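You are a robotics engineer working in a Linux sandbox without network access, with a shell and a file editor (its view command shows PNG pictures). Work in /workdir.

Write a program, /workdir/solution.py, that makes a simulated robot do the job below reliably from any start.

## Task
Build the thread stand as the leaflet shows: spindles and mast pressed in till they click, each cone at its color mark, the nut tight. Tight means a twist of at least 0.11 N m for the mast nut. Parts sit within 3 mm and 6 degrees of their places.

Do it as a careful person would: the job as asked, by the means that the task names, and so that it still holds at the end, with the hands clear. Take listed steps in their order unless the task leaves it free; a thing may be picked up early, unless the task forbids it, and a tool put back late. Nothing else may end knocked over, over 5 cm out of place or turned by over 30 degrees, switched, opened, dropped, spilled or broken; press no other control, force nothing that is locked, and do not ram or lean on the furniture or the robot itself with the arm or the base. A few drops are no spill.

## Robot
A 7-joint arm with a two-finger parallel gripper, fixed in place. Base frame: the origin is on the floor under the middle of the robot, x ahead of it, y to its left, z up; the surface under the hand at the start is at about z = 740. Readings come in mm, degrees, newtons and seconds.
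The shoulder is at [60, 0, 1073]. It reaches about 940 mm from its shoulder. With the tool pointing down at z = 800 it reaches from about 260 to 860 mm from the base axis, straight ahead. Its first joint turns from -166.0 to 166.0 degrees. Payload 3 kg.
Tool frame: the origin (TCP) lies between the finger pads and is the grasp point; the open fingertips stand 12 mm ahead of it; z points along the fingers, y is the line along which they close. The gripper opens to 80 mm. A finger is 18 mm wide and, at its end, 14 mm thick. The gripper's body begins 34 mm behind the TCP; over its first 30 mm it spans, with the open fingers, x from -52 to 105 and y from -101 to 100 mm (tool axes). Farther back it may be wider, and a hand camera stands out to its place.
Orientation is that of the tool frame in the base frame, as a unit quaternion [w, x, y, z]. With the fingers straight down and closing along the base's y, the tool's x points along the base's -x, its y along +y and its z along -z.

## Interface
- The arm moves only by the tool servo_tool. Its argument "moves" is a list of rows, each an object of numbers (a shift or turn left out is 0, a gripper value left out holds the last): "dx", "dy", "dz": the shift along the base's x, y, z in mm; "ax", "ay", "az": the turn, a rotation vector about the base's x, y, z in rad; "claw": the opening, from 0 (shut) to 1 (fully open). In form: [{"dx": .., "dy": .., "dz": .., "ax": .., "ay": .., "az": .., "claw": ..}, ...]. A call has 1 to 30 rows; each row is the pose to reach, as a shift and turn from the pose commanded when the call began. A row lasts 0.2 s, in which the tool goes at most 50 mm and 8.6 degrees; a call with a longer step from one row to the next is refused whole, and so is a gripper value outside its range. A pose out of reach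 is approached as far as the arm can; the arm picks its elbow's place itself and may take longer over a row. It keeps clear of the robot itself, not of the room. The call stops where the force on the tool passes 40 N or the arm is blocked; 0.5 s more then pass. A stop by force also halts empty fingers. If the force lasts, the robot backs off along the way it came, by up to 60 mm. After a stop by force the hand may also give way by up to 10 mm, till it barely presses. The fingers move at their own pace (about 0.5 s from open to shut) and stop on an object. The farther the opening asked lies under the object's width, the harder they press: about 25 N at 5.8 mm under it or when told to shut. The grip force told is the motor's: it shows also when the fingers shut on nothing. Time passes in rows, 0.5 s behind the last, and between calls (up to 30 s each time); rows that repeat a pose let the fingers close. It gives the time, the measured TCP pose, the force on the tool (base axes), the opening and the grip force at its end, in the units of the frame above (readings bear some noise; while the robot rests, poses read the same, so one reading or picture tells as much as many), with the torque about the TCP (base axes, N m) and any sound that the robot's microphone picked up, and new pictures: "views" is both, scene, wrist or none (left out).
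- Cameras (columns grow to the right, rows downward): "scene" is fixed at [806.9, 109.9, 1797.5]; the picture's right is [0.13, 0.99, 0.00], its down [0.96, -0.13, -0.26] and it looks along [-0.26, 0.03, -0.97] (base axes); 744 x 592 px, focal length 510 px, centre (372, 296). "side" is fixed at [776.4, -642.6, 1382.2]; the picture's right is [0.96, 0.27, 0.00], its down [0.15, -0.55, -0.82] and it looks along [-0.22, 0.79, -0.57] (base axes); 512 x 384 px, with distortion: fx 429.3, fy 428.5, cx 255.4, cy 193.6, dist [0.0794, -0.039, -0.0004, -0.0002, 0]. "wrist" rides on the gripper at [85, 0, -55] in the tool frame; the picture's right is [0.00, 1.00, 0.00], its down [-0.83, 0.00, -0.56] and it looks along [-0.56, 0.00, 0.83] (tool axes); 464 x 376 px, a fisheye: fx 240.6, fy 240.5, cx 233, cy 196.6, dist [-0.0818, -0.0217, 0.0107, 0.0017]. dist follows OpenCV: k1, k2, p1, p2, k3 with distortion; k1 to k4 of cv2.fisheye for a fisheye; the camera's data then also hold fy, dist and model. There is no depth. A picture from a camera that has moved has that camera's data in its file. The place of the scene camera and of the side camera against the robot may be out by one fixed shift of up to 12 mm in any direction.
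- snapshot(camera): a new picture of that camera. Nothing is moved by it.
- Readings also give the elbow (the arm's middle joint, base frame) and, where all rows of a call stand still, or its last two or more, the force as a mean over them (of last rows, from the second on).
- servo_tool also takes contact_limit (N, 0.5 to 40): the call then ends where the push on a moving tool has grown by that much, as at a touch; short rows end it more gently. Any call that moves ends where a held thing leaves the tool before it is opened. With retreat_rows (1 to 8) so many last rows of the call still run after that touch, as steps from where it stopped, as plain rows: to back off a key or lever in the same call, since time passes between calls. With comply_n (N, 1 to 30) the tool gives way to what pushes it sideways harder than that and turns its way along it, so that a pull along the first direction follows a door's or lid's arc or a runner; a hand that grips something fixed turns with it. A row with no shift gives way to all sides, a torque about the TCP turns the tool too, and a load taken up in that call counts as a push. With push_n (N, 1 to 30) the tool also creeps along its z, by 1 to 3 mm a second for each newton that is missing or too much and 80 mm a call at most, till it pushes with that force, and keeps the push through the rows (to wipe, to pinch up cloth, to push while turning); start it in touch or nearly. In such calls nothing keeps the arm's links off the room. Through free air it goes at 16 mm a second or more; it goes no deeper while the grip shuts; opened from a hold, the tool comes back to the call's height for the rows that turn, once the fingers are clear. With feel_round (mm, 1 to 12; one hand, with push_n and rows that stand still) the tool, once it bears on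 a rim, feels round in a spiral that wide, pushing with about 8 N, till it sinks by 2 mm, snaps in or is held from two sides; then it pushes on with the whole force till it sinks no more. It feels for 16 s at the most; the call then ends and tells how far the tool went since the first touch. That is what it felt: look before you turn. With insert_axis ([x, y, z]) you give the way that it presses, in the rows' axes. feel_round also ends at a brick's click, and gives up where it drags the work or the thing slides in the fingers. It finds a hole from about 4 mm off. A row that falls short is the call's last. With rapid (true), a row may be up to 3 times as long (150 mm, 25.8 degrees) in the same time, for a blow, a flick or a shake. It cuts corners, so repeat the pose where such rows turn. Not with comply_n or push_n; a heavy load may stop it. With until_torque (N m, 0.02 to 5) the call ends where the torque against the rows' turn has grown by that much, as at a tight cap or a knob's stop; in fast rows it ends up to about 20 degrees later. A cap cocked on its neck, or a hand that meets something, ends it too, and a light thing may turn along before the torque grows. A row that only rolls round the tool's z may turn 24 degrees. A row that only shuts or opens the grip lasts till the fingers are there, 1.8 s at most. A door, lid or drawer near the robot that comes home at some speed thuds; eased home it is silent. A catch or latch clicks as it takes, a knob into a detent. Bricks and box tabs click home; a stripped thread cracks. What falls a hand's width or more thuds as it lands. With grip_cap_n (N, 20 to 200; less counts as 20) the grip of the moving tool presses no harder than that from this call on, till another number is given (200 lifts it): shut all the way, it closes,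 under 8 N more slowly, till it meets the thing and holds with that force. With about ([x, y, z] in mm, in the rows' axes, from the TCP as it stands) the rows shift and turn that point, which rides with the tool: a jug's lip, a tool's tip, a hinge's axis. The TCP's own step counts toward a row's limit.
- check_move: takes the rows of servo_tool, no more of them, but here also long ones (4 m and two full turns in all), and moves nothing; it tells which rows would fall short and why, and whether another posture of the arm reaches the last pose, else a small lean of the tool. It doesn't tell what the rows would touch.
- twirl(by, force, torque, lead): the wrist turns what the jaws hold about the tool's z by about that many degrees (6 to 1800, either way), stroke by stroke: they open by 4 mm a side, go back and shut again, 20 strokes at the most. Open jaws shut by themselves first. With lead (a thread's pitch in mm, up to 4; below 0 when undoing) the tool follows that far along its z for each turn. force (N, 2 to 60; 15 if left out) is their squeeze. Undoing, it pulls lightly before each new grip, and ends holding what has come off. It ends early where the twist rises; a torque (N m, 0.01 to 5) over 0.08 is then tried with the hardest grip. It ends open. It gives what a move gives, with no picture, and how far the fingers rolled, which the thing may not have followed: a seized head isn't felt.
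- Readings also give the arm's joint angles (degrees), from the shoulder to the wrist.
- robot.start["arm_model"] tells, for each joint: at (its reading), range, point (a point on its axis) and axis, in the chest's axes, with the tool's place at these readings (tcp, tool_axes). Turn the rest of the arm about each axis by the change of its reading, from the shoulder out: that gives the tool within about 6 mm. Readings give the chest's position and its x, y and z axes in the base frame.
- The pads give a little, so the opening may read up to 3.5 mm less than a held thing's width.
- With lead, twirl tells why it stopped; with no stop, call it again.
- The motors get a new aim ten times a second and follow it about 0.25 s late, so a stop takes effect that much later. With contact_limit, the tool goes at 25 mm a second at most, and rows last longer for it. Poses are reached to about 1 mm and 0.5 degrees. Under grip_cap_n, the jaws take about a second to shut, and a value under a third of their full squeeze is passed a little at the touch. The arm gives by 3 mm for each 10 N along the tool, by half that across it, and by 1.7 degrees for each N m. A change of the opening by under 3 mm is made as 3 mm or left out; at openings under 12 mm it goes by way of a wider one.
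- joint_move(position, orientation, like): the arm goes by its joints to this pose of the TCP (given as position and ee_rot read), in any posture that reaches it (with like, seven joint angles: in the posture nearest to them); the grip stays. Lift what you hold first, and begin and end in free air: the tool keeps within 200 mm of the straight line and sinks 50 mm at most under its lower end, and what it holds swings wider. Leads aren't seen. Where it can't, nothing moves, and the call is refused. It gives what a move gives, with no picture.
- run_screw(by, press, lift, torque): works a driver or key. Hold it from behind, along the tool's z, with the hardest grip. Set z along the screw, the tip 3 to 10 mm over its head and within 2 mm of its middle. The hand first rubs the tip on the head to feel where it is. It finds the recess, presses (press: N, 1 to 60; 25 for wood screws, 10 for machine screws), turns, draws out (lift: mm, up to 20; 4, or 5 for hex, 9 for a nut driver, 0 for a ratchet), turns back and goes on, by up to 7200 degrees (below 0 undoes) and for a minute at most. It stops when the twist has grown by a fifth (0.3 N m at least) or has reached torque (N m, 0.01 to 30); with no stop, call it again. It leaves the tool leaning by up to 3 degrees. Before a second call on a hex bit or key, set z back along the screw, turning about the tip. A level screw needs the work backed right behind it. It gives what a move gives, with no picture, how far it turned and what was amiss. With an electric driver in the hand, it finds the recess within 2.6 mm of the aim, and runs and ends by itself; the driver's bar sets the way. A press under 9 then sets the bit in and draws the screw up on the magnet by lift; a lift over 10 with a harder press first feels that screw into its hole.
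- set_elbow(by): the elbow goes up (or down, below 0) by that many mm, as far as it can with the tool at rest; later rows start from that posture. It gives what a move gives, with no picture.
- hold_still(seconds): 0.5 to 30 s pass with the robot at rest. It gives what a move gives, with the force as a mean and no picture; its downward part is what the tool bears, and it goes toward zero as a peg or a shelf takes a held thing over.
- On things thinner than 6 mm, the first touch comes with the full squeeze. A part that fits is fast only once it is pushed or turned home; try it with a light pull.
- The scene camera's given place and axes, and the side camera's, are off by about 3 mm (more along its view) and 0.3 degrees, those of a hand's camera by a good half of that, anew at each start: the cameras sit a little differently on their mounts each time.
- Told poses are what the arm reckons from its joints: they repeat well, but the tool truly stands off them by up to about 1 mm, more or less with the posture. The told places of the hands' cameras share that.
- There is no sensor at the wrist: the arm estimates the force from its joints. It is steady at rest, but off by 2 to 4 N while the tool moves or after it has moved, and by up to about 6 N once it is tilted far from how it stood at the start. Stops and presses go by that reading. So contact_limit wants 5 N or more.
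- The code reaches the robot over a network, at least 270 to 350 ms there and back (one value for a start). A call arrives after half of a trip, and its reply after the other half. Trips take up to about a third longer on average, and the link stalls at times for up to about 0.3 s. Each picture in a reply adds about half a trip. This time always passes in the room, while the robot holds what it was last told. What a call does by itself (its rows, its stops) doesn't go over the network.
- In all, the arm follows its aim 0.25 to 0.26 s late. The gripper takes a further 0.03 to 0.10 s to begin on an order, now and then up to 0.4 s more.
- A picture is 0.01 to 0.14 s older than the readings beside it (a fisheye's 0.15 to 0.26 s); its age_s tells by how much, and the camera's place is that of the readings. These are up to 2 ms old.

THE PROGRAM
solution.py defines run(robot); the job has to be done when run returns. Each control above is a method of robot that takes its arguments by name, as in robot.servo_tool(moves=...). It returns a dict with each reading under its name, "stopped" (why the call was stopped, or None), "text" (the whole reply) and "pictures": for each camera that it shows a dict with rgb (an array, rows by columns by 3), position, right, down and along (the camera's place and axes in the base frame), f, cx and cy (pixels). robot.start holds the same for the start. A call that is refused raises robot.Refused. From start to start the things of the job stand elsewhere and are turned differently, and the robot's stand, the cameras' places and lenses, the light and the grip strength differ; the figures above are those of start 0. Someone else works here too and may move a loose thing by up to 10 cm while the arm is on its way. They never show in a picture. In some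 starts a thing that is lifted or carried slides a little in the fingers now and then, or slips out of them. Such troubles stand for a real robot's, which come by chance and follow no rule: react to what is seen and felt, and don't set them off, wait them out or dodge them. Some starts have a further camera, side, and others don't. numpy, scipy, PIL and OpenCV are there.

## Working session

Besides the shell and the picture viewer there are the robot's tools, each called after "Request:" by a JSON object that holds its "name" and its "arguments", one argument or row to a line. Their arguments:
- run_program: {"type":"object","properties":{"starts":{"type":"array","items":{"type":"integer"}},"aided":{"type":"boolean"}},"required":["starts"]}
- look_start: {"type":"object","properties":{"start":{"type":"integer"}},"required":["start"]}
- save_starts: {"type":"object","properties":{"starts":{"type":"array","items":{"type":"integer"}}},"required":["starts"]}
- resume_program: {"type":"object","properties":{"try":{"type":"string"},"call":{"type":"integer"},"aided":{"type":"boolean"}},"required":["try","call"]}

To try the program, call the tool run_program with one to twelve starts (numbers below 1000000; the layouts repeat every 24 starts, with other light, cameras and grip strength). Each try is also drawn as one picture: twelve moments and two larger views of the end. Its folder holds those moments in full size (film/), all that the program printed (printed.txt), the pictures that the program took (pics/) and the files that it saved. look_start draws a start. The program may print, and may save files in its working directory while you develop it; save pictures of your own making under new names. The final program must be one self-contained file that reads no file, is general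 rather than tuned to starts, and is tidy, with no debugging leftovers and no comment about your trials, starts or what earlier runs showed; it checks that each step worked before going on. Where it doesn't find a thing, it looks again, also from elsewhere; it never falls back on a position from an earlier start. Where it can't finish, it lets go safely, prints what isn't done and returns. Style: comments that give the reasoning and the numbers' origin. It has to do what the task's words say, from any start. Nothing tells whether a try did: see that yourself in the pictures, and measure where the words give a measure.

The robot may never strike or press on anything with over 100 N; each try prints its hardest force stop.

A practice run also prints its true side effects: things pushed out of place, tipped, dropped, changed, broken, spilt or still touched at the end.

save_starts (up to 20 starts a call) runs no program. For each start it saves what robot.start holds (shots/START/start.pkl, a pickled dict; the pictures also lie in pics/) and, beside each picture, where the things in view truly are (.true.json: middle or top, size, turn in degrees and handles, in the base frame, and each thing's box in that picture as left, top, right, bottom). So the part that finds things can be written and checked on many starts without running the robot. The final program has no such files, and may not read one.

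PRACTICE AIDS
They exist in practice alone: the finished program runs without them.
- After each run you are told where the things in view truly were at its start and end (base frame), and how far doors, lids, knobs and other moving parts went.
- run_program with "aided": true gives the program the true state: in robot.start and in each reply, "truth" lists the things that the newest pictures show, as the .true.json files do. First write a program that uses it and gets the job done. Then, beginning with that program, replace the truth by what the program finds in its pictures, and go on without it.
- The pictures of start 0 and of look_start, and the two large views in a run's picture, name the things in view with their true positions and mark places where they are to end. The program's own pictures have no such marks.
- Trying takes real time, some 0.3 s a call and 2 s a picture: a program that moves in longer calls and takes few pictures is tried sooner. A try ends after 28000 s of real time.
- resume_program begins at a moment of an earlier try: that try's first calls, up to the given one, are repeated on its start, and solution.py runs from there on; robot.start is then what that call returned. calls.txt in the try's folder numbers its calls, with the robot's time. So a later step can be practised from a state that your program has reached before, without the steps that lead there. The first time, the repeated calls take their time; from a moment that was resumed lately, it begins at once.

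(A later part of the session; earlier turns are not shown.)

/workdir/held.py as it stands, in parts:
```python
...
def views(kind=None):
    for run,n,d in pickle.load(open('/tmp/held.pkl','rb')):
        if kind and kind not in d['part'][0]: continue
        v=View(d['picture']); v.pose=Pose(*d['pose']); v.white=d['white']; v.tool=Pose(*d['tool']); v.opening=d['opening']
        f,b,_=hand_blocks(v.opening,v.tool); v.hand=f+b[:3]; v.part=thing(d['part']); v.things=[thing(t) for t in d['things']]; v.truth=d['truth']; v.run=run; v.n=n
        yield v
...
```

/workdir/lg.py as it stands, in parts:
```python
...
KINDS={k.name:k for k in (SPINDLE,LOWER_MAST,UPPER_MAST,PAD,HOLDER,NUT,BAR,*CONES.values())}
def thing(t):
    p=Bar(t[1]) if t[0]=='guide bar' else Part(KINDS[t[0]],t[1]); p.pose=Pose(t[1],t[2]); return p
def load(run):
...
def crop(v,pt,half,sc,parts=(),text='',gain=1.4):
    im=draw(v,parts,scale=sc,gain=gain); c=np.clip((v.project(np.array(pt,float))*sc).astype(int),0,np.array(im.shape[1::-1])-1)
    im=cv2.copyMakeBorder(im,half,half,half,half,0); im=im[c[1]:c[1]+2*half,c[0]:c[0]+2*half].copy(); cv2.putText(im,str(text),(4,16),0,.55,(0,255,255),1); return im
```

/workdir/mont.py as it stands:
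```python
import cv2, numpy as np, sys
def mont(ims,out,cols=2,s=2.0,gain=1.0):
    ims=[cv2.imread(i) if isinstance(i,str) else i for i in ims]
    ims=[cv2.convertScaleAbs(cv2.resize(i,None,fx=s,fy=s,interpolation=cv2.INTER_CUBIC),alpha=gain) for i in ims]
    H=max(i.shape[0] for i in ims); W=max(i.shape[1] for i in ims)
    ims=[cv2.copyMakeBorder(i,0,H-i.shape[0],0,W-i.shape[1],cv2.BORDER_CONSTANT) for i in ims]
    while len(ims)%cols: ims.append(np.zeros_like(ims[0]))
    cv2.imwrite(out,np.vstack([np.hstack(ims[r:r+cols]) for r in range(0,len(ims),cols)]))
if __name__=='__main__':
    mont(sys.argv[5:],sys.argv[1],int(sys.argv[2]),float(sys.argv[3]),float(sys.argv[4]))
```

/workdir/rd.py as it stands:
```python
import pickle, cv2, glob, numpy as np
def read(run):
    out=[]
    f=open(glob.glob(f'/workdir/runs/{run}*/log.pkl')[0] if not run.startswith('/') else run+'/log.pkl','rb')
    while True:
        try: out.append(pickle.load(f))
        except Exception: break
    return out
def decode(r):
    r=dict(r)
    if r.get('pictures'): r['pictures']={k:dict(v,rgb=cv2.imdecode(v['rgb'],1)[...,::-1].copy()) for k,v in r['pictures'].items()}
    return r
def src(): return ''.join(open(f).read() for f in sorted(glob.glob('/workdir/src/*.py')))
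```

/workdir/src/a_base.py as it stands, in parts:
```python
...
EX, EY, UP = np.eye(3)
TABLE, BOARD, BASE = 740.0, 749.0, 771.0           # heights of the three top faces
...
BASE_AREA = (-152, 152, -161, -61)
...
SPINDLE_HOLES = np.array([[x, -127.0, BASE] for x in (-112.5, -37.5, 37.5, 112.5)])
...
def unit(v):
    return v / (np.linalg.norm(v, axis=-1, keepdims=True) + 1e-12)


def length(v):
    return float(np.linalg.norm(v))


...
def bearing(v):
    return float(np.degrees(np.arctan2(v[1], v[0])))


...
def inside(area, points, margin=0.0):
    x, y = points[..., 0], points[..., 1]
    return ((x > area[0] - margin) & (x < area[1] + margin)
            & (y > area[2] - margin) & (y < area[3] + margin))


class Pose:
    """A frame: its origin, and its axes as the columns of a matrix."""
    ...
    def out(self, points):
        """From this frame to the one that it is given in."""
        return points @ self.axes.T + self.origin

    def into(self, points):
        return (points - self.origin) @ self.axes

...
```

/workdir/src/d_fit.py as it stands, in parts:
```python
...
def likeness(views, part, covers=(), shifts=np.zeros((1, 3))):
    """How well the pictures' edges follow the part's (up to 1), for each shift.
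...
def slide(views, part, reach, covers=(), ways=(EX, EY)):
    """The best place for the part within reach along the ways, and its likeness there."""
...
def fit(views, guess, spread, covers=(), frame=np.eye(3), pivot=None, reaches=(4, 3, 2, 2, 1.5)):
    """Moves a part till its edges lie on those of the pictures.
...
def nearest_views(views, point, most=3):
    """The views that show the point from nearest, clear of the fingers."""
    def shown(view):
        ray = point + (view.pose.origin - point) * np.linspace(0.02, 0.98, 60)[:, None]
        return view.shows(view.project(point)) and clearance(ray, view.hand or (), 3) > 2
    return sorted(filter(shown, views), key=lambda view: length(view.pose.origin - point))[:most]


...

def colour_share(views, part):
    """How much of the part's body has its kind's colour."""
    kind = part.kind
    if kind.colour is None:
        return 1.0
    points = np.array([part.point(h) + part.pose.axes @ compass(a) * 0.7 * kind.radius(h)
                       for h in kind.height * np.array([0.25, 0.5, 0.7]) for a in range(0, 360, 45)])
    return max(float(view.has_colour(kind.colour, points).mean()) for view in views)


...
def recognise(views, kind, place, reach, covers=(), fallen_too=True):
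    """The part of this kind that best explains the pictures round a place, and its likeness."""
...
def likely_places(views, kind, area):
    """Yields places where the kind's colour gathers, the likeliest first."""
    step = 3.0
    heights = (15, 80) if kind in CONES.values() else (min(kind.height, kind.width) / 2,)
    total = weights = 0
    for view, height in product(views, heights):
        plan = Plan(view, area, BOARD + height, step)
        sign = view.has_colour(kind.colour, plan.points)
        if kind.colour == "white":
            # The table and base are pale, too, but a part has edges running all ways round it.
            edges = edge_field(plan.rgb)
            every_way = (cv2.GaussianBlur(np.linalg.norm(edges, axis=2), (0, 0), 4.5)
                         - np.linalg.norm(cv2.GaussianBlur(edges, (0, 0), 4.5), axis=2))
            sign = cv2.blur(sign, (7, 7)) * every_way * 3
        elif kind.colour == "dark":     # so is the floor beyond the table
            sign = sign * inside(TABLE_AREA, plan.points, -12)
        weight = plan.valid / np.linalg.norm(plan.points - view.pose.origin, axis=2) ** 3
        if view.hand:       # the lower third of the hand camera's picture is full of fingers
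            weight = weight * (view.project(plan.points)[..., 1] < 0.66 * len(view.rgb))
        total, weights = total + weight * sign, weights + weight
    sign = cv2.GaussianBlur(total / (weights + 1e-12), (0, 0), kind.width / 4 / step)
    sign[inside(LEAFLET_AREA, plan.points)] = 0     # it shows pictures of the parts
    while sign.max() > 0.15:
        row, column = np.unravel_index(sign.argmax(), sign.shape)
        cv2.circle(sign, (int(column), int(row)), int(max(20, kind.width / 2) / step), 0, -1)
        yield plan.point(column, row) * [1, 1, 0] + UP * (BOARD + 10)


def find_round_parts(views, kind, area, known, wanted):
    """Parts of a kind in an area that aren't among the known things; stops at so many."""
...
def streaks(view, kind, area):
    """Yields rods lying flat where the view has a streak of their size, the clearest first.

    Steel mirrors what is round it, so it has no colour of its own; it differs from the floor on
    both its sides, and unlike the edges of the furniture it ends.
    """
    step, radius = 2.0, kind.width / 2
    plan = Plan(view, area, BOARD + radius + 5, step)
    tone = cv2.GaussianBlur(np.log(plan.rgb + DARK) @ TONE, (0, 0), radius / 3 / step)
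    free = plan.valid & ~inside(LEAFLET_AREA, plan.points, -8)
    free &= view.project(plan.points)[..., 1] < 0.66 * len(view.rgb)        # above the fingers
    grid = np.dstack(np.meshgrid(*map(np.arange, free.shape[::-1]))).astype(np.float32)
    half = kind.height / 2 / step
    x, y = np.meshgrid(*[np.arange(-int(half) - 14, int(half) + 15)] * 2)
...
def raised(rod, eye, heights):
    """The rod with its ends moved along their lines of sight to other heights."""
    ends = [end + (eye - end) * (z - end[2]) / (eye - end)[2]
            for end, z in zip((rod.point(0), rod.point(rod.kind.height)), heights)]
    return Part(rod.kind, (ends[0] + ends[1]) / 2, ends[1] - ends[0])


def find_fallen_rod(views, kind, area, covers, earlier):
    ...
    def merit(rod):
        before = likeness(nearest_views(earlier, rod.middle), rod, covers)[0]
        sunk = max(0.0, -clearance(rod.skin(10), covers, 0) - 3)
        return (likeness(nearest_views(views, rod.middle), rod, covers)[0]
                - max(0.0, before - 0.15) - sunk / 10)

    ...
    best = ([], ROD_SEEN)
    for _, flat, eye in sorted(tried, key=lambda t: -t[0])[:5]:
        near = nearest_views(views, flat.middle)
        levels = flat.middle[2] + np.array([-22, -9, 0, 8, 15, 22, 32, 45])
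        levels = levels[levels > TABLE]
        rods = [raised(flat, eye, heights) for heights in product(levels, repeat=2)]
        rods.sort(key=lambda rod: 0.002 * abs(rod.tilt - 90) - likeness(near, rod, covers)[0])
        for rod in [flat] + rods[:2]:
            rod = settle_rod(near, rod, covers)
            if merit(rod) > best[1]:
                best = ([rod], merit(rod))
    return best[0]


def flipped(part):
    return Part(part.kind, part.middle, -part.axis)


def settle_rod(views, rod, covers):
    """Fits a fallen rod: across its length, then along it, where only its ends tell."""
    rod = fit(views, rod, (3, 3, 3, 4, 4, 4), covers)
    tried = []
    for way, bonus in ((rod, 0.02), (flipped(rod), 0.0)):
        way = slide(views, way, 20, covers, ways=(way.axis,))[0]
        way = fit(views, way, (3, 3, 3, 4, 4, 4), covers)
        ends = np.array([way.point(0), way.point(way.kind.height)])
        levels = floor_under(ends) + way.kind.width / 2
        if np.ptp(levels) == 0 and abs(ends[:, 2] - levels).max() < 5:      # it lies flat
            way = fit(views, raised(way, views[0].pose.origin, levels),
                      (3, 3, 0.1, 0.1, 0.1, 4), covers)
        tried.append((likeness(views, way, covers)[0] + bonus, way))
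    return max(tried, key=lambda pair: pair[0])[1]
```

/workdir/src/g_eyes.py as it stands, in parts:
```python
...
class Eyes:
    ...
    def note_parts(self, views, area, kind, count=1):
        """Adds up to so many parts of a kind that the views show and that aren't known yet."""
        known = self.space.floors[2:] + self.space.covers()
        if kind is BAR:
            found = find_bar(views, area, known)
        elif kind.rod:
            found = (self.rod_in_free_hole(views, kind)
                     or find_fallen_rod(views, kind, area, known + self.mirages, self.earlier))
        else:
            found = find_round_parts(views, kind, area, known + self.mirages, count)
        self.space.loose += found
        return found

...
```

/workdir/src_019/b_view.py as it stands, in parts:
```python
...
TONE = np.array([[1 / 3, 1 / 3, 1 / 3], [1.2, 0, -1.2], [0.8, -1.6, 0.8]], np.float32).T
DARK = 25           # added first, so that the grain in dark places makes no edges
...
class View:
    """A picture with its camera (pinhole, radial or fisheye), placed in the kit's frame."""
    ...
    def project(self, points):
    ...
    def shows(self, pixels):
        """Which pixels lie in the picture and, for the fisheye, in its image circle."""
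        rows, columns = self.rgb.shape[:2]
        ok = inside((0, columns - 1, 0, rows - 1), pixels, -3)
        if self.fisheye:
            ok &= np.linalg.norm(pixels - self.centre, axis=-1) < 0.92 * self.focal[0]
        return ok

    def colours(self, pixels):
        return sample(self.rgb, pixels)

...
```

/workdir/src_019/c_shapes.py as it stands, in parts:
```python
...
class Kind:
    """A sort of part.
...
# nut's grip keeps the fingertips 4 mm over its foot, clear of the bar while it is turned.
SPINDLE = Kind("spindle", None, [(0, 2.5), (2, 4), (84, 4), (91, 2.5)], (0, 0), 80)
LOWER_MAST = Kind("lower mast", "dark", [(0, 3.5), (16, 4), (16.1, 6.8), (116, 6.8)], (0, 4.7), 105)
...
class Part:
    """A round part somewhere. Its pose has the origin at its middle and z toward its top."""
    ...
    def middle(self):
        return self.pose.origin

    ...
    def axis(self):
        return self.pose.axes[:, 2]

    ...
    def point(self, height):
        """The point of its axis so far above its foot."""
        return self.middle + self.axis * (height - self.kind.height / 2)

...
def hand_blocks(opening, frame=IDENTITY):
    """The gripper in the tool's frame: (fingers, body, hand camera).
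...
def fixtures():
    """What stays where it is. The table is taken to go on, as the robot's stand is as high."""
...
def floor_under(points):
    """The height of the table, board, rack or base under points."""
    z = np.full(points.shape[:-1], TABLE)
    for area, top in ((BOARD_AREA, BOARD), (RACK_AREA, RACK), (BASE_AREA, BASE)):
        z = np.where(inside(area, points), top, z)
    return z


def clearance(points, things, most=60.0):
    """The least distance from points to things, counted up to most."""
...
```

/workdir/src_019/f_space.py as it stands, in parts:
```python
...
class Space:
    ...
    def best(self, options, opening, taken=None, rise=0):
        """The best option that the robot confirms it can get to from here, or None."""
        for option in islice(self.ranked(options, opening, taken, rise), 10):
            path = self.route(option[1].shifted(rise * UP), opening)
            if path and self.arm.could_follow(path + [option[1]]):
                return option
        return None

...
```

View /workdir/v/a.png

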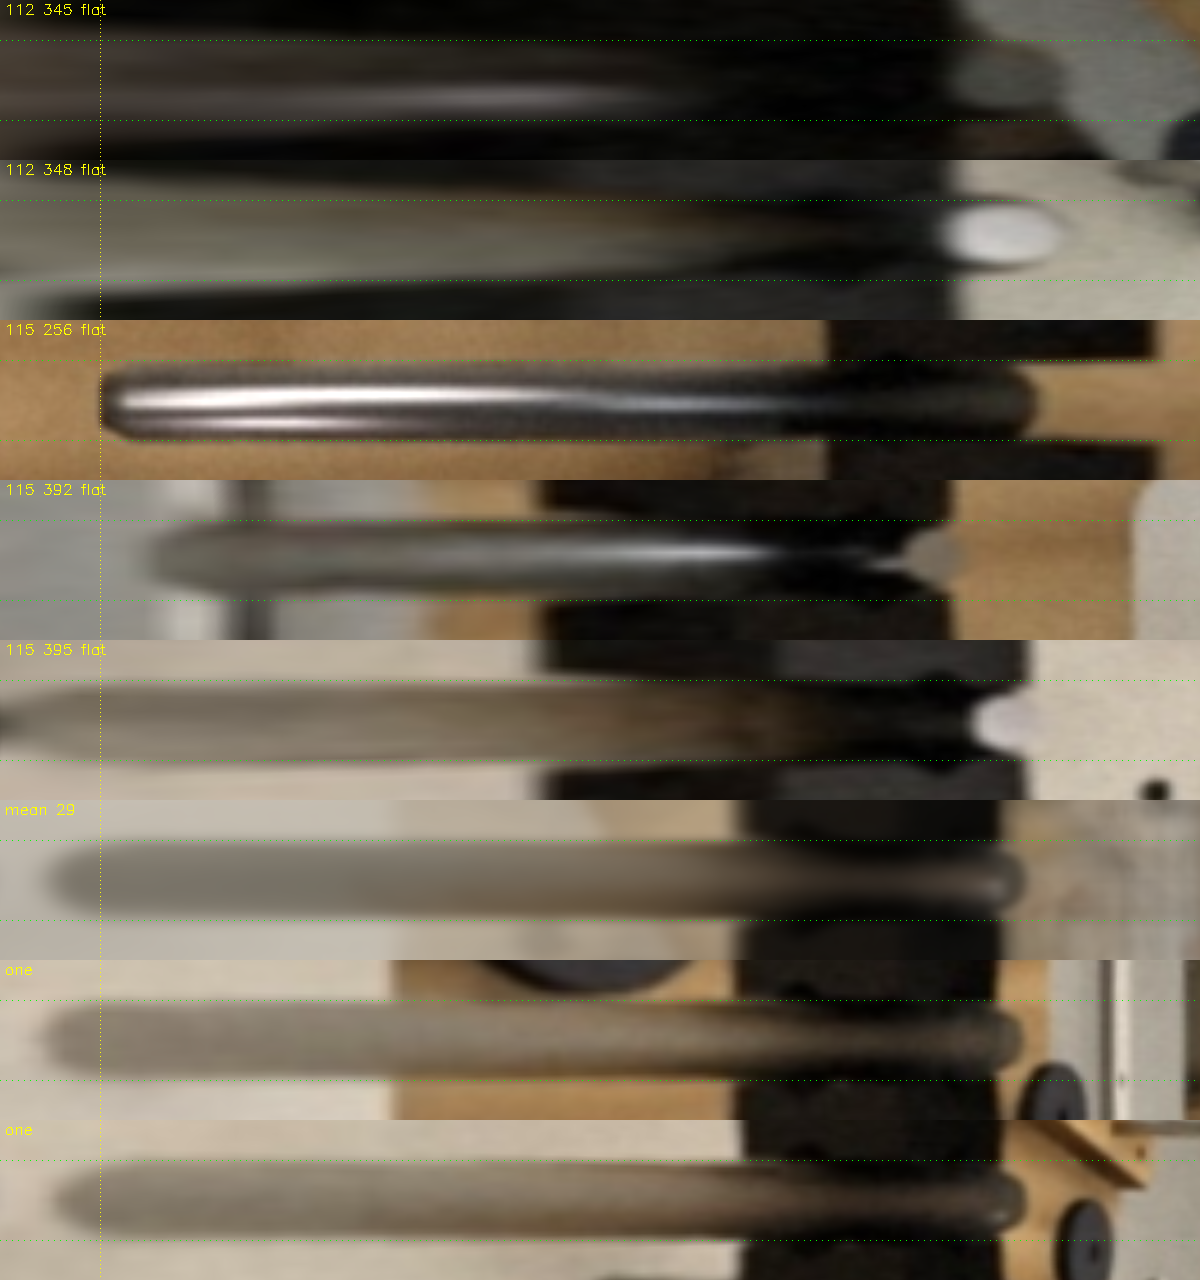

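```bash
cd /workdir; grep -E "^\[(3[6-9][0-9]|40[0-9]) " runs/019_start115/log.txt | cut -c1-170 | head -30; echo; grep -E "^\[(33[0-9]|34[0-9]|35[0-9]|36[0-2]) " runs/019_start112/log.txt | cut -c1-170 | head -20; grep -h "servo_tool {'contact_limit': \(7\|28\)" runs/014_start99/log.txt | sed -n 4,7p | cut -c1-170; ls runs/018_start103 runs/017_start103
```

```text
[366 t670] noted spindle [' [-125.4 -140.2  776.6] T87.7/178 true-est [ 0.2  2.5 -1.6] T90']
[375 t715] look_at spindle [-123.  -140.7  775.6] T97.5/-2 L 0.57 was [-2.4  0.4  1. ] true-est [-2.1  2.9 -0.6] T90
[379 t721] look_again spindle [-123.9 -141.6  774.9] T95.3/-1 L 0.37 was [0.9 0.9 0.7] true-est [-1.2  3.8  0.1] T90
[383 t724] look_again spindle [-123.8 -142.3  776.3] T96.4/-1 L 0.35 was [-0.2  0.7 -1.4] true-est [-1.4  4.5 -1.3] T90
[387 t729]     servo_tool {'contact_limit': 7} z 785.2 F [-0.3  1.8 -0.7] op 24.9 []
[388 t731]     servo_tool {'contact_limit': 5} z 783.6 F [-0.2  1.5  0.4] op 24.9 ['stopped in row 6: touch']
[392 t736] check_load spindle L 0.19 -> 0.58 shift [-6.4  0.2 -0.3] foot [-6.7  0.3  7.9] turn [-0.3  5.9 -0.1] true-est [4.2 0.  2. ] T89
[392 t736] TOOK spindle head 180 lean 1 slant -89 op 6.9 31.7 load [-6.8  0.2 11.5]
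[395 t742] check_load spindle L 0.53 -> 0.53 shift [0. 0. 0.] foot [0. 0. 0.] turn [0. 0. 0.] true-est [-2.  -0.4  4.7] T1
[396 t744] brought spindle ('head -167 lean 89', 'goal z', np.float64(841.9), 'short', 0, 'off', array([ 0.2, -0.1]))
[397 t746]     servo_tool {'contact_limit': 7} z 839.9 F [ 1.3  1.4 -2.1] op 6.9 []
[398 t748]     servo_tool {'contact_limit': 28} z 834.1 F [ 1.   2.7 14.3] op 6.9 ['heard: snap']
[401 t753] BUILT spindle 
[406 t760] look_at lower mast [-224.8   -9.9  808.7] T0.3/-7 L 0.92 was [-0.3 -0.   0.1] 

[332 t554] look_again spindle [-338.7 -228.3  753. ] T90.0/131 L 0.49 was [-0.3 -0.2  0. ] true-est [-1.2 -1.2  0. ] T90
[336 t563] look_again spindle [-339.5 -229.   753. ] T90.0/133 L 0.68 was [0.8 0.7 0. ] true-est [-0.4 -0.6  0. ] T90
[340 t568]     servo_tool {'contact_limit': 7} z 764.8 F [0.  1.9 0.3] op 25.0 []
[341 t570]     servo_tool {'contact_limit': 5} z 763.1 F [-0.4  0.5  2.1] op 25.0 ['stopped in row 6: touch']
[345 t576] check_load spindle L 0.25 -> 0.25 shift [0. 0. 0.] foot [0. 0. 0.] turn [0. 0. 0.] true-est [-0.1  0.1  0.3] T89
[345 t576] TOOK spindle head -47 lean 15 slant -75 op 6.0 45.5 load [ 3.4  0.  10.8]
[348 t583] check_load spindle L 0.41 -> 0.41 shift [0. 0. 0.] foot [0. 0. 0.] turn [0. 0. 0.] true-est [-1.4 -1.1 -1. ] T179
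[349 t585] brought spindle ('head -167 lean 75', 'goal z', np.float64(834.5), 'short', 0, 'off', array([ 0.9, -0.2]))
[350 t587]     servo_tool {'contact_limit': 7} z 851.7 F [0.  0.  0.3] op 6.0 ['stopped in row 3: touch']
[351 t603]     servo_tool {'push_n': 12, 'feel_round': 4} z 834.6 F [-0.3 -0.3 -1.6] op 6.5 ['the tool went since the first touch: [4.3, -3.2, -17.3]', 'stopped in row 3:
[352 t605]     servo_tool {'contact_limit': 28} z 833.6 F [-0.6 -0.7 -1.1] op 6.5 ['stopped in row 5: touch']
[353 t606]     servo_tool {'contact_limit': 34} z 833.1 F [-3.1 -1.6 28.3] op 6.5 []
[356 t611] fit FAILED Lost it did not click
[356 t611] spindle: it did not click
[100 t158]     servo_tool {'contact_limit': 7} z 829.0 F [ 0.8 -0.1  1.4] op 25.8 []
[107 t171]     servo_tool {'contact_limit': 7} z 835.0 F [1.8 0.2 1.1] op 7.8 ['heard: snap', 'stopped in row 6: touch']
[122 t189]     servo_tool {'contact_limit': 7} z 829.7 F [ 2.2 -0.5  0.8] op 25.8 []
[129 t203]     servo_tool {'contact_limit': 7} z 835.5 F [0.7 0.5 1.2] op 7.8 ['heard: snap', 'stopped in row 6: touch']
runs/017_start103:
calls.txt
film
film.png
log.pkl
log.txt
printed.txt
solution.py

runs/018_start103:
calls.txt
film
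film.png
log.pkl
log.txt
printed.txt
solution.py
```

```bash
cd /workdir; cat > /tmp/p.py <<'E'
from lg import *
C=[]
for run,ns in (('019_start112',(205,210,234,237,251,255,276,280,292,316,320,332)),('019_start115',(240,243,247,372,375,379))):
    V=load(run)
    for n in ns:
        v=V[n]; t=[t for t in v.things if t.kind.rod and 60<t.tilt<120 and length(t.middle-v.pose.origin)<150][0]
        if t.axis[0]<0: t=flipped(t)
        C.append((v,t,[x for x in v.things if length(x.middle-t.middle)>5]))
P={'old':[(0,2.5),(2,4),(84,4),(91,2.5)],
   'a':[(0,3.4),(0.8,4),(85,4),(89,3.3),(91,2.4)],
   'b':[(0,3.8),(16,4),(84,4),(91,2.5)],
   'c':[(0,3.4),(16,3.9),(86,4),(91,2.2)],
   'd':[(0,3.5),(16,3.6),(86,3.7),(91,2.0)],
   'e':[(0,3.4),(16,3.9),(87,4),(89.5,3.1),(91,1.5)]}
for k,pr in P.items():
    K=Kind('spindle',None,pr,(0,0),80); D=[];S=[]
    for v,t,cov in C:
        r=fit([v],Part(K,t.middle,t.axis),(2,2,.1,.1,.1,3),cov); sc=[]
        for w in (r,flipped(r)):
            w=slide([v],w,6,cov,(w.axis,))[0]; w=fit([v],w,(2,2,.1,.1,.1,3),cov); sc.append(likeness([v],w,cov)[0])
        D.append(sc[0]-sc[1]); S.append(sc[0])
    print(k,np.round(np.array(D)*100).astype(int),round(np.mean(S),2))
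E
OMP_NUM_THREADS=1 python3 - < /tmp/p.py
```

```text
old [ 4  0  0  3  1  4  4  0  2  1  5 -5  1  2 -1  1  7  0] 0.56
a [-1  2 -1  2  0  3  9  4  2 -6  6  4  4 -3  4  3 -6  4] 0.57
b [-2  4  0  1 -1  2  4  3  2  0  4  5  5  7  2  1  6  0] 0.58
c [ 1  4  2 -2  0 -2  3 -2  7 -1  0  3  4 -3  5  2  4  6] 0.57
d [ 0  6  5  2 -1 -1  4  0  3  5  0  3  6  0  2  4  0  7] 0.57
e [ 2  1  2 -1  0 -3  3  0  0  2  4 -2  5 -1  7  1  3  8] 0.57
```

```bash
cd /workdir; cat > /tmp/p.py <<'E'
from lg import *
for s in (96,97,98,99,100,101,102,103,104,105,106,107):
    L=read('014_start%d'%s); st=[k for n,k,r in L if n=='state'][-1]; kit=Pose(*st['kit']); ky=bearing(kit.axes[:,0]); out=[]
    for n,k,r in L:
        for t in r.get('truth',[]):
            if 'bar' in t['name'] and t['centre'][2]>960 and t['centre'][2]<980:
                o=(round((t['yaw']-ky+45)%90-45,1),t['tilt'],kit.into(np.array(t['centre'],float)).round(1).tolist())
                if not out or out[-1]!=o: out.append(o)
    print(s,out)
E
OMP_NUM_THREADS=1 python3 - < /tmp/p.py; grep -A9 "TOOK nut" runs/014_start99/log.txt | cut -c1-200; grep -h "left the tool" -B2 runs/014_*/log.txt | grep -E "TOOK|left the" | cut -c1-120
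```

```text
[548 t805] TOOK nut head 15 lean 0 slant 0 op 24.1 35.5 load [0.9 0.  0. ]
[552 t814] check_load nut L 0.55 -> 0.58 shift [-0.1 -0.  -0. ] foot [ 0.7 -0.  -0. ] turn [-0.1  3.  -0.1] 
[553 t816] brought nut ('head 180 lean 3', 'goal z', np.float64(995.1), 'short', 0, 'off', array([0.7, 0.9]))
[554 t818]     servo_tool {'contact_limit': 6} z 1001.2 F [ 1.3 -1.1  1.6] op 24.1 ['stopped in row 5: touch']
[555 t859]     twirl {'by': 720, 'force': 15, 'torque': 0.15, 'lead': 1.0} z 1000.5 F [2.3 0.  0.8] op 37.7 ['fingers rolled: 720.0']
[556 t908]     twirl {'by': 720, 'force': 15, 'torque': 0.15, 'lead': 1.0} z 999.3 F [ 1.2 -0.2 -0.3] op 37.7 ['fingers rolled: 720.0']
[557 t964]     twirl {'by': 720, 'force': 15, 'torque': 0.15, 'lead': 1.0} z 997.6 F [ 1.5 -1.2 -0.2] op 37.7 ['fingers rolled: 674.0', 'stopped: the twist at the wrist rose to the torque asked for']
[559 t968] BUILT nut 

[173 t264]     servo_tool {} z 764.4 F [-0.8 -1.2 -1.6] op 34.0 ['stopped in row 1: the held thing left the tool']
[202 t311]     servo_tool {} z 765.1 F [ 0.4  0.4 -0.9] op 38.6 ['stopped in row 1: the held thing left the tool']
[526 t773] TOOK guide bar head 90 lean 0 slant 0 op 21.2 29.4 load [-0.   0.   9.3]
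[528 t778]     servo_tool {} z 1012.8 F [-3.2  0.3 -0.2] op 0.0 ['heard: thud', 'stopped in row 18: the held thing left 
[148 t247] TOOK spindle head 150 lean 10 slant -10 op 7.8 33.9 load [-0.1 -0.  -0.4]
[150 t251]     servo_tool {} z 994.2 F [-2.6 -0.5  2.5] op 0.0 ['heard: thud', 'stopped in row 13: the held thing left t
[61 t93] TOOK guide bar head 180 lean 16 slant 0 op 21.6 40.9 load [-0.2  0.   3.9]
[63 t99]     servo_tool {} z 902.9 F [2.1 0.6 1.8] op 0.0 ['heard: thud', 'stopped in row 23: the held thing left the to
[107 t156]     servo_tool {} z 858.6 F [ 0.5  0.  -0.9] op 0.0 ['stopped in row 4: the held thing left the tool']
[80 t131]     servo_tool {} z 858.6 F [-1.6 -0.8  0. ] op 0.0 ['stopped in row 4: the held thing left the tool']
[127 t219] TOOK spindle head 150 lean 0 slant 0 op 7.8 27.7 load [ 0.1 -0.   0.2]
[129 t222]     servo_tool {} z 956.3 F [ 1.4  0.3 -0.3] op 0.0 ['stopped in row 4: the held thing left the tool']
[197 t295]     servo_tool {} z 764.3 F [-0.9  1.1  0.4] op 40.2 ['stopped in row 1: the held thing left the tool']
[244 t362]     servo_tool {} z 761.5 F [0.8 0.8 0.2] op 38.4 ['stopped in row 2: the held thing left the tool']Traceback (most recent call last):
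  File "<stdin>", line 3, in <module>
IndexError: list index out of range
```

```bash
cd /workdir; cat > /tmp/p.py <<'E'
from lg import *
for s in (96,98,99,100,101,102,105,107):
    L=read('014_start%d'%s); st=[k for n,k,r in L if n=='tag'][-1]; kit=Pose(*st['kit']); ky=bearing(kit.axes[:,0]); out=[]
    for n,k,r in L:
        for t in r.get('truth',[]):
            if 'bar' in t['name'] and t['centre'][2]>960 and t['centre'][2]<980:
                o=(round((t['yaw']-ky+45)%90-45,1),t['tilt'],kit.into(np.array(t['centre'],float)).round(1).tolist())
                if not out or out[-1]!=o: out.append(o)
    print(s,out)
E
OMP_NUM_THREADS=1 python3 - < /tmp/p.py; ls runs/014_start99; tail -5 runs/014_start99/printed.txt | cut -c1-300
```

```text
96 [(0.1, 0, [-0.0, -80.5, 975.0]), (0.1, 0, [0.7, -81.2, 975.0]), (0.1, 0, [0.7, -79.8, 975.0])]
98 [(0.1, 0, [-1.2, -80.7, 975.0])]
99 [(0.1, 1, [0.5, -81.4, 975.0]), (0.1, 0, [0.5, -81.4, 975.0]), (0.1, 0, [0.5, -80.0, 975.0]), (0.1, 0, [-0.2, -80.7, 975.0]), (0.1, 0, [0.5, -80.0, 975.0])]
100 [(-0.0, 0, [0.9, -80.7, 975.0])]
101 [(0.0, 0, [-0.3, -80.9, 975.0]), (0.0, 0, [0.4, -81.6, 975.0]), (0.0, 0, [-0.3, -80.9, 975.0]), (0.0, 0, [0.4, -81.6, 975.0])]
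102 [(0.1, 1, [-0.4, -80.6, 975.0]), (0.1, 0, [-0.4, -80.6, 975.0]), (0.1, 0, [-0.4, -81.6, 975.0]), (0.1, 0, [-0.4, -80.6, 975.0]), (0.1, 0, [-0.4, -79.6, 975.0])]
105 [(0.0, 1, [0.6, -80.6, 975.0]), (0.0, 0, [0.6, -80.6, 975.0]), (0.0, 0, [-1.5, -81.3, 975.0]), (0.0, 0, [-0.8, -80.6, 975.0]), (0.0, 0, [0.6, -80.6, 975.0])]
107 [(0.1, 0, [-0.5, -80.7, 975.0]), (0.1, 0, [-0.5, -79.7, 975.0]), (0.1, 0, [-0.5, -80.7, 975.0])]
calls.txt
film
film.png
log.pkl
log.txt
pics
printed.txt
solution.py
The thread stand is built.
calls 560 time 970 real 2873
```

```bash
cd /workdir; python3 - <<'E'
def sub(p,*pairs):
    s=open(p).read()
    for a,b in pairs:
        assert s.count(a)==1,(p,a,s.count(a))
        s=s.replace(a,b)
    open(p,'w').write(s)
def cut(p,a,b,new):
    s=open(p).read(); i=s.index(a); j=s.index(b,i) if b else len(s)
    open(p,'w').write(s[:i]+new+s[j:])
open('ed.py','w').write('''def sub(p,*pairs):
    s=open(p).read()
    for a,b in pairs:
        assert s.count(a)==1,(p,a,s.count(a))
        s=s.replace(a,b)
    open(p,'w').write(s)
def cut(p,a,b,new):
    s=open(p).read(); i=s.index(a); j=s.index(b,i) if b else len(s)
    open(p,'w').write(s[:i]+new+s[j:])
''')
sub('src/c_shapes.py',('[(0, 2.5), (2, 4), (84, 4), (91, 2.5)]','[(0, 3.6), (16, 4), (85, 4), (91, 2.3)]'))
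p='src/d_fit.py'
cut(p,'def flipped(part):',None,'''def flipped(part):
    return Part(part.kind, part.middle, -part.axis)


def settle_rod(views, rod, covers):
    """Fits a fallen rod: across its length, then along it, where only its ends tell."""
    rod = fit(views, rod, (3, 3, 3, 4, 4, 4), covers)
    rod = slide(views, rod, 20, covers, ways=(rod.axis,))[0]
    rod = fit(views, rod, (3, 3, 3, 4, 4, 4), covers)
    ends = np.array([rod.point(0), rod.point(rod.kind.height)])
    levels = floor_under(ends) + rod.kind.width / 2
    if np.ptp(levels) == 0 and abs(ends[:, 2] - levels).max() < 5:      # it lies flat
        rod = fit(views, raised(rod, views[0].pose.origin, levels), (3, 3, 0.1, 0.1, 0.1, 4), covers)
    return rod


def right_way_round(views, rod, covers):
    """A fallen rod, or the same with its ends swapped, whichever fits the views better."""
    return max((settle_rod(views, way, covers) for way in (rod, flipped(rod))),
               key=lambda way: likeness(views, way, covers)[0])
''')
sub(p,('''            rod = settle_rod(near, rod, covers)
            if merit(rod) > best[1]:
''','''            rod = right_way_round(near, rod, covers)
            if merit(rod) > best[1] and colour_share(near, rod) > 0.5:
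'''),
('''    if kind.colour is None:
        return 1.0
''','''    if kind.rod:
        return max(stands_out(view, part) for view in views)
'''),
('''def colour_share(views, part):
    """How much of the part's body has its kind's colour."""
''','''def stands_out(view, rod):
    """How much of a rod's length differs in the picture from what is on both its sides.

    Steel mirrors what is round it, so it has no colour of its own.
    """
    across = unit(np.cross(rod.axis, view.pose.origin - rod.middle))
    radius = rod.kind.width / 2
    offsets = np.r_[-radius - 3, radius + 3, radius * np.array([-0.5, 0, 0.5])]
    points = np.linspace(rod.point(5), rod.point(rod.kind.height - 5), 30)
    tone = np.log(view.colours(view.project(points + offsets[:, None, None] * across)) + DARK) @ TONE
    ridge = np.maximum(((tone[2:] - tone[0]) * (tone[2:] - tone[1])).sum(axis=2).max(axis=0), 0)
    return float(np.mean(ridge / (ridge + 0.08 ** 2)))


def colour_share(views, part):
    """How much of the part's body has its kind's colour."""
'''),
('''    Steel mirrors what is round it, so it has no colour of its own; it differs from the floor on
    both its sides, and unlike the edges of the furniture it ends.
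''','''    A rod differs from the floor on both its sides, and unlike the edges of the furniture it ends.
'''),
('''        yield plan.point(column, row) * [1, 1, 0] + UP * (BOARD + 10)
''','''        place = plan.point(column, row)
        yield place + UP * (max(floor_under(place), BOARD) + 10 - place[2])
'''))
E
cat > /tmp/p.py <<'E'
from lg import *
for run in ('019_start112','019_start115'):
    V=load(run)
    for n,v in V.items():
        if v.part is not None: continue
        for t in v.things:
            if t.kind.rod and 60<t.tilt<120 and length(t.middle-v.pose.origin)<150 and v.shows(v.project(t.middle)):
                tr=[x for x in v.truth if 'spindle' in x['name'] and length(x['at']-t.middle)<30]
                cov=[x for x in v.things if length(x.middle-t.middle)>5]
                r=settle_rod([v],t,cov)
                print(run[-3:],n,t.kind.name,bool(tr),t.middle.round(0),'L %.2f out %.2f'%(likeness([v],r,cov)[0],stands_out(v,r)))
                break
E
OMP_NUM_THREADS=1 python3 - < /tmp/p.py
```

```text
112 205 spindle True [-343. -233.  753.] L 0.51 out 0.98
112 210 spindle True [-343. -233.  753.] L 0.53 out 0.91
112 214 spindle True [-344. -233.  753.] L 0.56 out 0.96
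112 234 spindle True [-341. -231.  753.] L 0.48 out 0.97
112 237 spindle True [-341. -231.  753.] L 0.55 out 0.98
112 251 spindle True [-340. -229.  753.] L 0.77 out 0.98
112 255 spindle True [-340. -230.  753.] L 0.65 out 0.97
112 276 spindle True [-341. -231.  753.] L 0.44 out 0.98
112 280 spindle True [-341. -231.  753.] L 0.51 out 0.97
112 292 spindle True [-340. -230.  753.] L 0.64 out 0.98
112 296 spindle True [-340. -230.  753.] L 0.74 out 0.98
112 316 spindle True [-341. -231.  753.] L 0.57 out 0.98
112 320 spindle True [-341. -231.  753.] L 0.52 out 0.97
112 332 spindle True [-339. -229.  753.] L 0.50 out 0.97
112 336 spindle True [-339. -228.  753.] L 0.70 out 0.97
112 772 lower mast False [-136. -129.  777.] L 0.76 out 0.98
112 775 lower mast False [-136. -129.  777.] L 0.75 out 0.99
115 203 spindle False [  60. -129.  775.] L 0.07 out 0.27
115 206 spindle False [  60. -129.  775.] L 0.09 out 0.31
115 221 spindle False [  60. -129.  775.] L 0.08 out 0.30
115 224 spindle False [  60. -129.  775.] L 0.08 out 0.24
115 240 spindle True [  47. -215.  753.] L 0.82 out 0.99
115 243 spindle True [  47. -215.  753.] L 0.59 out 0.98
115 247 spindle True [  47. -215.  753.] L 0.78 out 0.99
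115 275 spindle False [ 517. -386.  744.] L 0.28 out 0.35
115 280 spindle False [ 517. -386.  744.] L 0.02 out 0.26
115 295 spindle False [ 418. -222.  762.] L 0.16 out 0.08
115 319 spindle False [ 514. -375.  765.] L 0.07 out 0.24
115 323 spindle False [ 514. -375.  765.] L 0.17 out 0.23
115 338 spindle False [ 337. -299.  767.] L 0.46 out 0.93
115 341 spindle False [ 337. -299.  767.] L 0.17 out 0.11
115 372 spindle True [-125. -140.  777.] L 0.40 out 0.61
115 375 spindle True [-125. -140.  777.] L 0.60 out 0.89
115 379 spindle True [-123. -141.  776.] L 0.38 out 0.83
115 383 spindle True [-124. -142.  775.] L 0.42 out 0.44
115 435 lower mast False [ -66. -211.  756.] L 0.72 out 0.99
115 440 lower mast False [ -66. -211.  756.] L 0.82 out 0.99
115 444 lower mast False [ -67. -210.  756.] L 0.77 out 0.99
115 464 lower mast False [ 491. -300.  747.] L 0.79 out 0.98
115 468 lower mast False [ 491. -300.  747.] L 0.48 out 0.98
115 493 lower mast False [ 490. -299.  747.] L 0.75 out 0.98
115 496 lower mast False [ 490. -299.  747.] L 0.79 out 0.99
115 520 lower mast False [ 490. -301.  747.] L 0.79 out 0.98
115 524 lower mast False [ 490. -301.  747.] L 0.76 out 0.98
115 547 lower mast False [ 490. -301.  747.] L 0.77 out 0.98
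115 551 lower mast False [ 490. -301.  747.] L 0.78 out 0.98
115 574 lower mast False [ 490. -300.  747.] L 0.78 out 0.98
115 578 lower mast False [ 490. -300.  747.] L 0.76 out 0.98
```

```bash
cd /workdir; cat > /tmp/p.py <<'E'
from lg import *
import pickle,re
D=[]
for s in range(110,118):
    run='019_start%d'%s; V=load(run); ks=sorted(V)
    for l in open(f'runs/{run}/log.txt'):
        m=re.match(r'\[(\d+) t\d+\] DROP (.*) row .* foot \[(.*?)\]',l)
        if not m: continue
        n=int(m[1]); foot=np.array(m[3].split(),float); kind=KINDS[m[2]]
        before=[V[k] for k in ks if k<=n][-1]
        vs=[k for k in ks if k>n and V[k].part is None][:6]
        key=kind.name.replace(' cone',' thread')
        tr={}
        for k in vs:
            for t in V[k].truth:
                if key in t['name'] and clearance(t['at'][None],[x for x in V[vs[0]].things if x.kind is kind],9)>3: tr[tuple(t['at'].round(-1))]=(t['at'].round(0).tolist(),t['tilt'])
        print(s,n,kind.name,foot,vs,list(tr.values())[:3])
E
OMP_NUM_THREADS=1 python3 - < /tmp/p.py
```

```text
110 130 foam pad [  18.9 -239.9  771.4] [136, 139, 142, 147, 151, 168] [([13.0, -240.0, 753.0], 0), ([179.0, -182.0, 753.0], 0)]
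110 233 foam pad [-129.8 -205.   779.4] [239, 242, 245, 250, 254, 273] [([-125.0, -204.0, 753.0], 0), ([51.0, -132.0, 796.0], 90)]
110 484 cone holder [-111.9 -240.2  759.1] [498, 502, 508, 512, 526, 529] [([113.0, -127.0, 799.0], 0), ([303.0, -302.0, 763.0], 19), ([-244.0, -160.0, 768.0], 0)]
110 520 cone holder [-276.4 -166.9  762.2] [526, 529, 532, 537, 541, 555] [([-244.0, -160.0, 768.0], 0), ([303.0, -302.0, 763.0], 19), ([38.0, -127.0, 790.0], 0)]
110 742 blue cone [ 196.9 -112.3  856. ] [748, 751, 754, 757, 760, 763] [([179.0, -188.0, 780.0], 95)]
110 825 red cone [  38.1 -205.3  796.7] [831, 834, 837, 840, 843, 846] [([36.0, -200.0, 811.0], 0)]
111 130 foam pad [ 112.5 -179.   837.2] [136, 139, 142, 145, 148, 153] [([113.0, -179.0, 766.0], 32)]
111 492 cone holder [ 104.5 -239.7  774. ] [498, 501, 504, 509, 513, 527] [([105.0, -239.0, 768.0], 0), ([112.0, -127.0, 839.0], 3)]
111 1015 blue cone [351.6 -79.1 774.7] [1021, 1024, 1027, 1032, 1036, 1050] [([350.0, -83.0, 802.0], 0), ([76.0, -43.0, 786.0], 118)]
111 1118 red cone [  38.8 -201.1  783.7] [1124, 1127, 1130, 1133, 1136, 1141] [([37.0, -195.0, 802.0], 0)]
112 82 spindle [ 103. -127.  781.] [88, 91, 94, 99, 103, 123] []
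112 135 spindle [  37.5 -184.2  767.7] [141, 144, 147, 152, 156, 176] [([45.0, -149.0, 775.0], 90), ([38.0, -126.0, 800.0], 0)]
112 188 spindle [-265.6  -95.8  772.6] [194, 197, 200, 205, 210, 214] [([-342.0, -232.0, 753.0], 90)]
112 755 lower mast [-152.3 -126.8  781. ] [761, 764, 767, 772, 775, 779] []
113 131 foam pad [-144.9 -205.   779.2] [137, 140, 143, 148, 152, 166] [([-145.0, -204.0, 753.0], 0), ([109.0, -201.0, 753.0], 0)]
113 670 cone holder [ -70.2 -204.5  760.1] [676, 679, 682, 687, 691, 711] [([-30.0, -222.0, 768.0], 0), ([112.0, -121.0, 839.0], 3)]
113 850 cone holder [ -32.9 -137.5  781.6] [856, 859, 862, 865, 868, 873] [([-35.0, -137.0, 790.0], 0), ([113.0, -111.0, 839.0], 3)]
113 1061 red cone [ 202.  -181.   782.3] [1067, 1070, 1073, 1078, 1082, 1086] [([281.0, -200.0, 771.0], 95)]
114 130 foam pad [-244.1 -195.   774. ] [136, 139, 142, 147, 151, 171] [([-242.0, -196.0, 753.0], 0), ([126.0, -130.0, 796.0], 90)]
114 494 foam pad [  69.4 -209.3  782.6] [500, 503, 506, 511, 515, 534] [([157.0, -140.0, 771.0], 130), ([75.0, -130.0, 775.0], 180), ([96.0, -129.0, 805.0], 90)]
114 748 cone holder [ 112.5 -174.4  828. ] [754, 757, 760, 763, 766, 771] [([110.0, -212.0, 763.0], 97), ([10.0, -201.0, 768.0], 0)]
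114 964 blue cone [ 231.9 -127.1  865.2] [970, 973, 976, 982, 986, 1001] [([212.0, -110.0, 802.0], 0), ([176.0, -92.0, 785.0], 117)]
114 1102 red cone [ 201.6 -182.   775.1] [1108, 1111, 1114, 1119, 1123, 1138] [([199.0, -182.0, 802.0], 0), ([32.0, -127.0, 830.0], 10)]
115 82 spindle [  20.4 -127.   781. ] [88, 91, 94, 99, 103, 123] [([60.0, -129.0, 775.0], 90), ([113.0, -127.0, 800.0], 0)]
115 135 spindle [-187.7 -127.2  779.3] [141, 144, 147, 152, 156, 203] [([-146.0, -135.0, 775.0], 90), ([-125.0, -138.0, 775.0], 90), ([47.0, -216.0, 753.0], 90)]
115 258 spindle [ 393.7 -317.9  818.9] [264, 267, 270, 275, 280, 284] [([-125.0, -138.0, 775.0], 90), ([-23.0, -140.0, 4.0], 90)]
115 418 lower mast [-118.4 -204.8  759. ] [424, 427, 430, 435, 440, 444] []
116 129 foam pad [  70.3 -204.9  807.4] [135, 138, 141, 146, 150, 170] [([76.0, -204.0, 753.0], 0), ([168.0, -169.0, 765.0], 152)]
116 236 foam pad [  37.5 -158.8  856. ] [242, 245, 248, 251, 254, 257] [([122.0, -139.0, 797.0], 74), ([38.0, -156.0, 775.0], 0)]
116 547 cone holder [ 106.1 -133.7  856. ] [553, 556, 559, 562, 565, 570] [([102.0, -201.0, 763.0], 97), ([108.0, -281.0, 768.0], 0)]
116 605 cone holder [  41.4 -134.3  856.4] [611, 614, 617, 620, 623, 628] [([-18.0, -220.0, 763.0], 97)]
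116 663 blue cone [ 150.6 -127.   861.4] [669, 672, 675, 678, 681, 692] [([230.0, -109.0, 772.0], 95)]
116 704 red cone [  71.5 -205.   791.2] [710, 713, 716, 721, 725, 739] [([62.0, -206.0, 802.0], 0), ([40.0, -10.0, 771.0], 95)]
117 131 foam pad [  10.7 -205.2  808.3] [137, 140, 143, 148, 152, 169] [([14.0, -205.0, 753.0], 0), ([70.0, -217.0, 753.0], 0)]
117 431 cone holder [  -0.8 -201.8  792.1] [437, 440, 443, 1241, 1245, 1259] [([1.0, -202.0, 768.0], 0)]
117 1253 blue cone [ 171.3 -128.7  865.1] [1259, 1262, 1265, 1268, 1271, 1276] [([180.0, -138.0, 802.0], 0)]
117 1415 red cone [ 224.7 -167.2  809.7] [1421, 1424, 1427, 1432, 1436, 1445] [([222.0, -168.0, 802.0], 0)]
```

```bash
cd /workdir; cat > mkodd.py <<'E'
from lg import *
import pickle,sys
def pack(v): return dict(picture=v.picture,pose=(v.pose.origin,v.pose.axes),white=v.white,tool=(v.tool.origin,v.tool.axes),opening=v.opening,things=[(t.kind.name,t.pose.origin,t.pose.axes) for t in v.things],truth=v.truth)
D=[]
for run in sys.argv[1:]:
    V=load(run); ks=[k for k in sorted(V) if V[k].part is None]; done=set()
    for a,b,c in zip(ks,ks[1:],ks[2:]):
        if b-a!=3 or c-b!=3 or a<60: continue
        for t in V[c].truth:
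            name=[k for k in KINDS if k.replace(' cone',' thread') in t['name']]
            if not name or name[0] in('spindle','guide bar'): continue
            at=t['at']; key=(name[0],*at.round(-1))
            odd=3<t['tilt']<177 or (inside(BASE_AREA,at) and np.linalg.norm(SPINDLE_HOLES[:,:2]-at[:2],axis=1).min()>8)
            if odd and at[2]>700 and key not in done and len(nearest_views([V[a],V[b],V[c]],at))>=2 and max(length(V[k].pose.origin-at) for k in(a,b,c))<300:
                done.add(key); D.append((run,a,name[0],at,t['tilt'],[pack(V[k]) for k in (a,b,c)]))
pickle.dump(D,open('/tmp/odd.pkl','wb')); print(len(D))
E
OMP_NUM_THREADS=1 python3 mkodd.py 019_start11{0,1,3,4,6,7}
cat > odd.py <<'E'
from lg import *
import pickle,time
def unpack(d):
    v=View(d['picture']); v.pose=Pose(*d['pose']); v.white=d['white']; v.tool=Pose(*d['tool']); v.opening=d['opening']
    f,b,_=hand_blocks(v.opening,v.tool); v.hand=f+b[:3]; v.things=[thing(t) for t in d['things']]; v.truth=d['truth']; return v
ims=[]
for run,n,name,at,tilt,vs in pickle.load(open('/tmp/odd.pkl','rb')):
    vs=[unpack(d) for d in vs]; kind=KINDS[name]
    known=fixtures()[2:]+[t for t in vs[0].things if not(t.kind is kind and length(t.middle-at)<15)]
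    area=np.clip(np.repeat(at[:2],2)+[-150,200,-190,170],[-540,-540,-365,-365],[540,540,130,130]); t0=time.time()
    f=find_round_parts(vs,kind,area,known,3); t1=time.time()-t0
    hit=[(i,p) for i,p in enumerate(f) if length(p.middle-at)<15]
    r,s=recognise(vs,kind,at+[5,-4,0],12,known)
    print(run[-3:],n,name,at.round(0),tilt,'| found',[(i,round(length(p.middle-at)),round(p.tilt)) for i,p in hit],len(f),'%.0fs'%t1,'| rec',r and (round(length(r.middle-at)),round(r.tilt),round(s,2)))
    if not hit or abs(hit[0][1].tilt-tilt)>10 and abs(hit[0][1].tilt+tilt-180)>10: ims+=[crop(v,at,110,2,[r] if r else [],f'{run[-3:]} {n}') for v in vs[:2]]
if ims: mont(ims,'v/a.png',8,1)
E
OMP_NUM_THREADS=1 python3 odd.py
```

```text
66
Still running in the background as job /tmp/bash_jobs.1000/5508855ea3fc (pid 6660).
```

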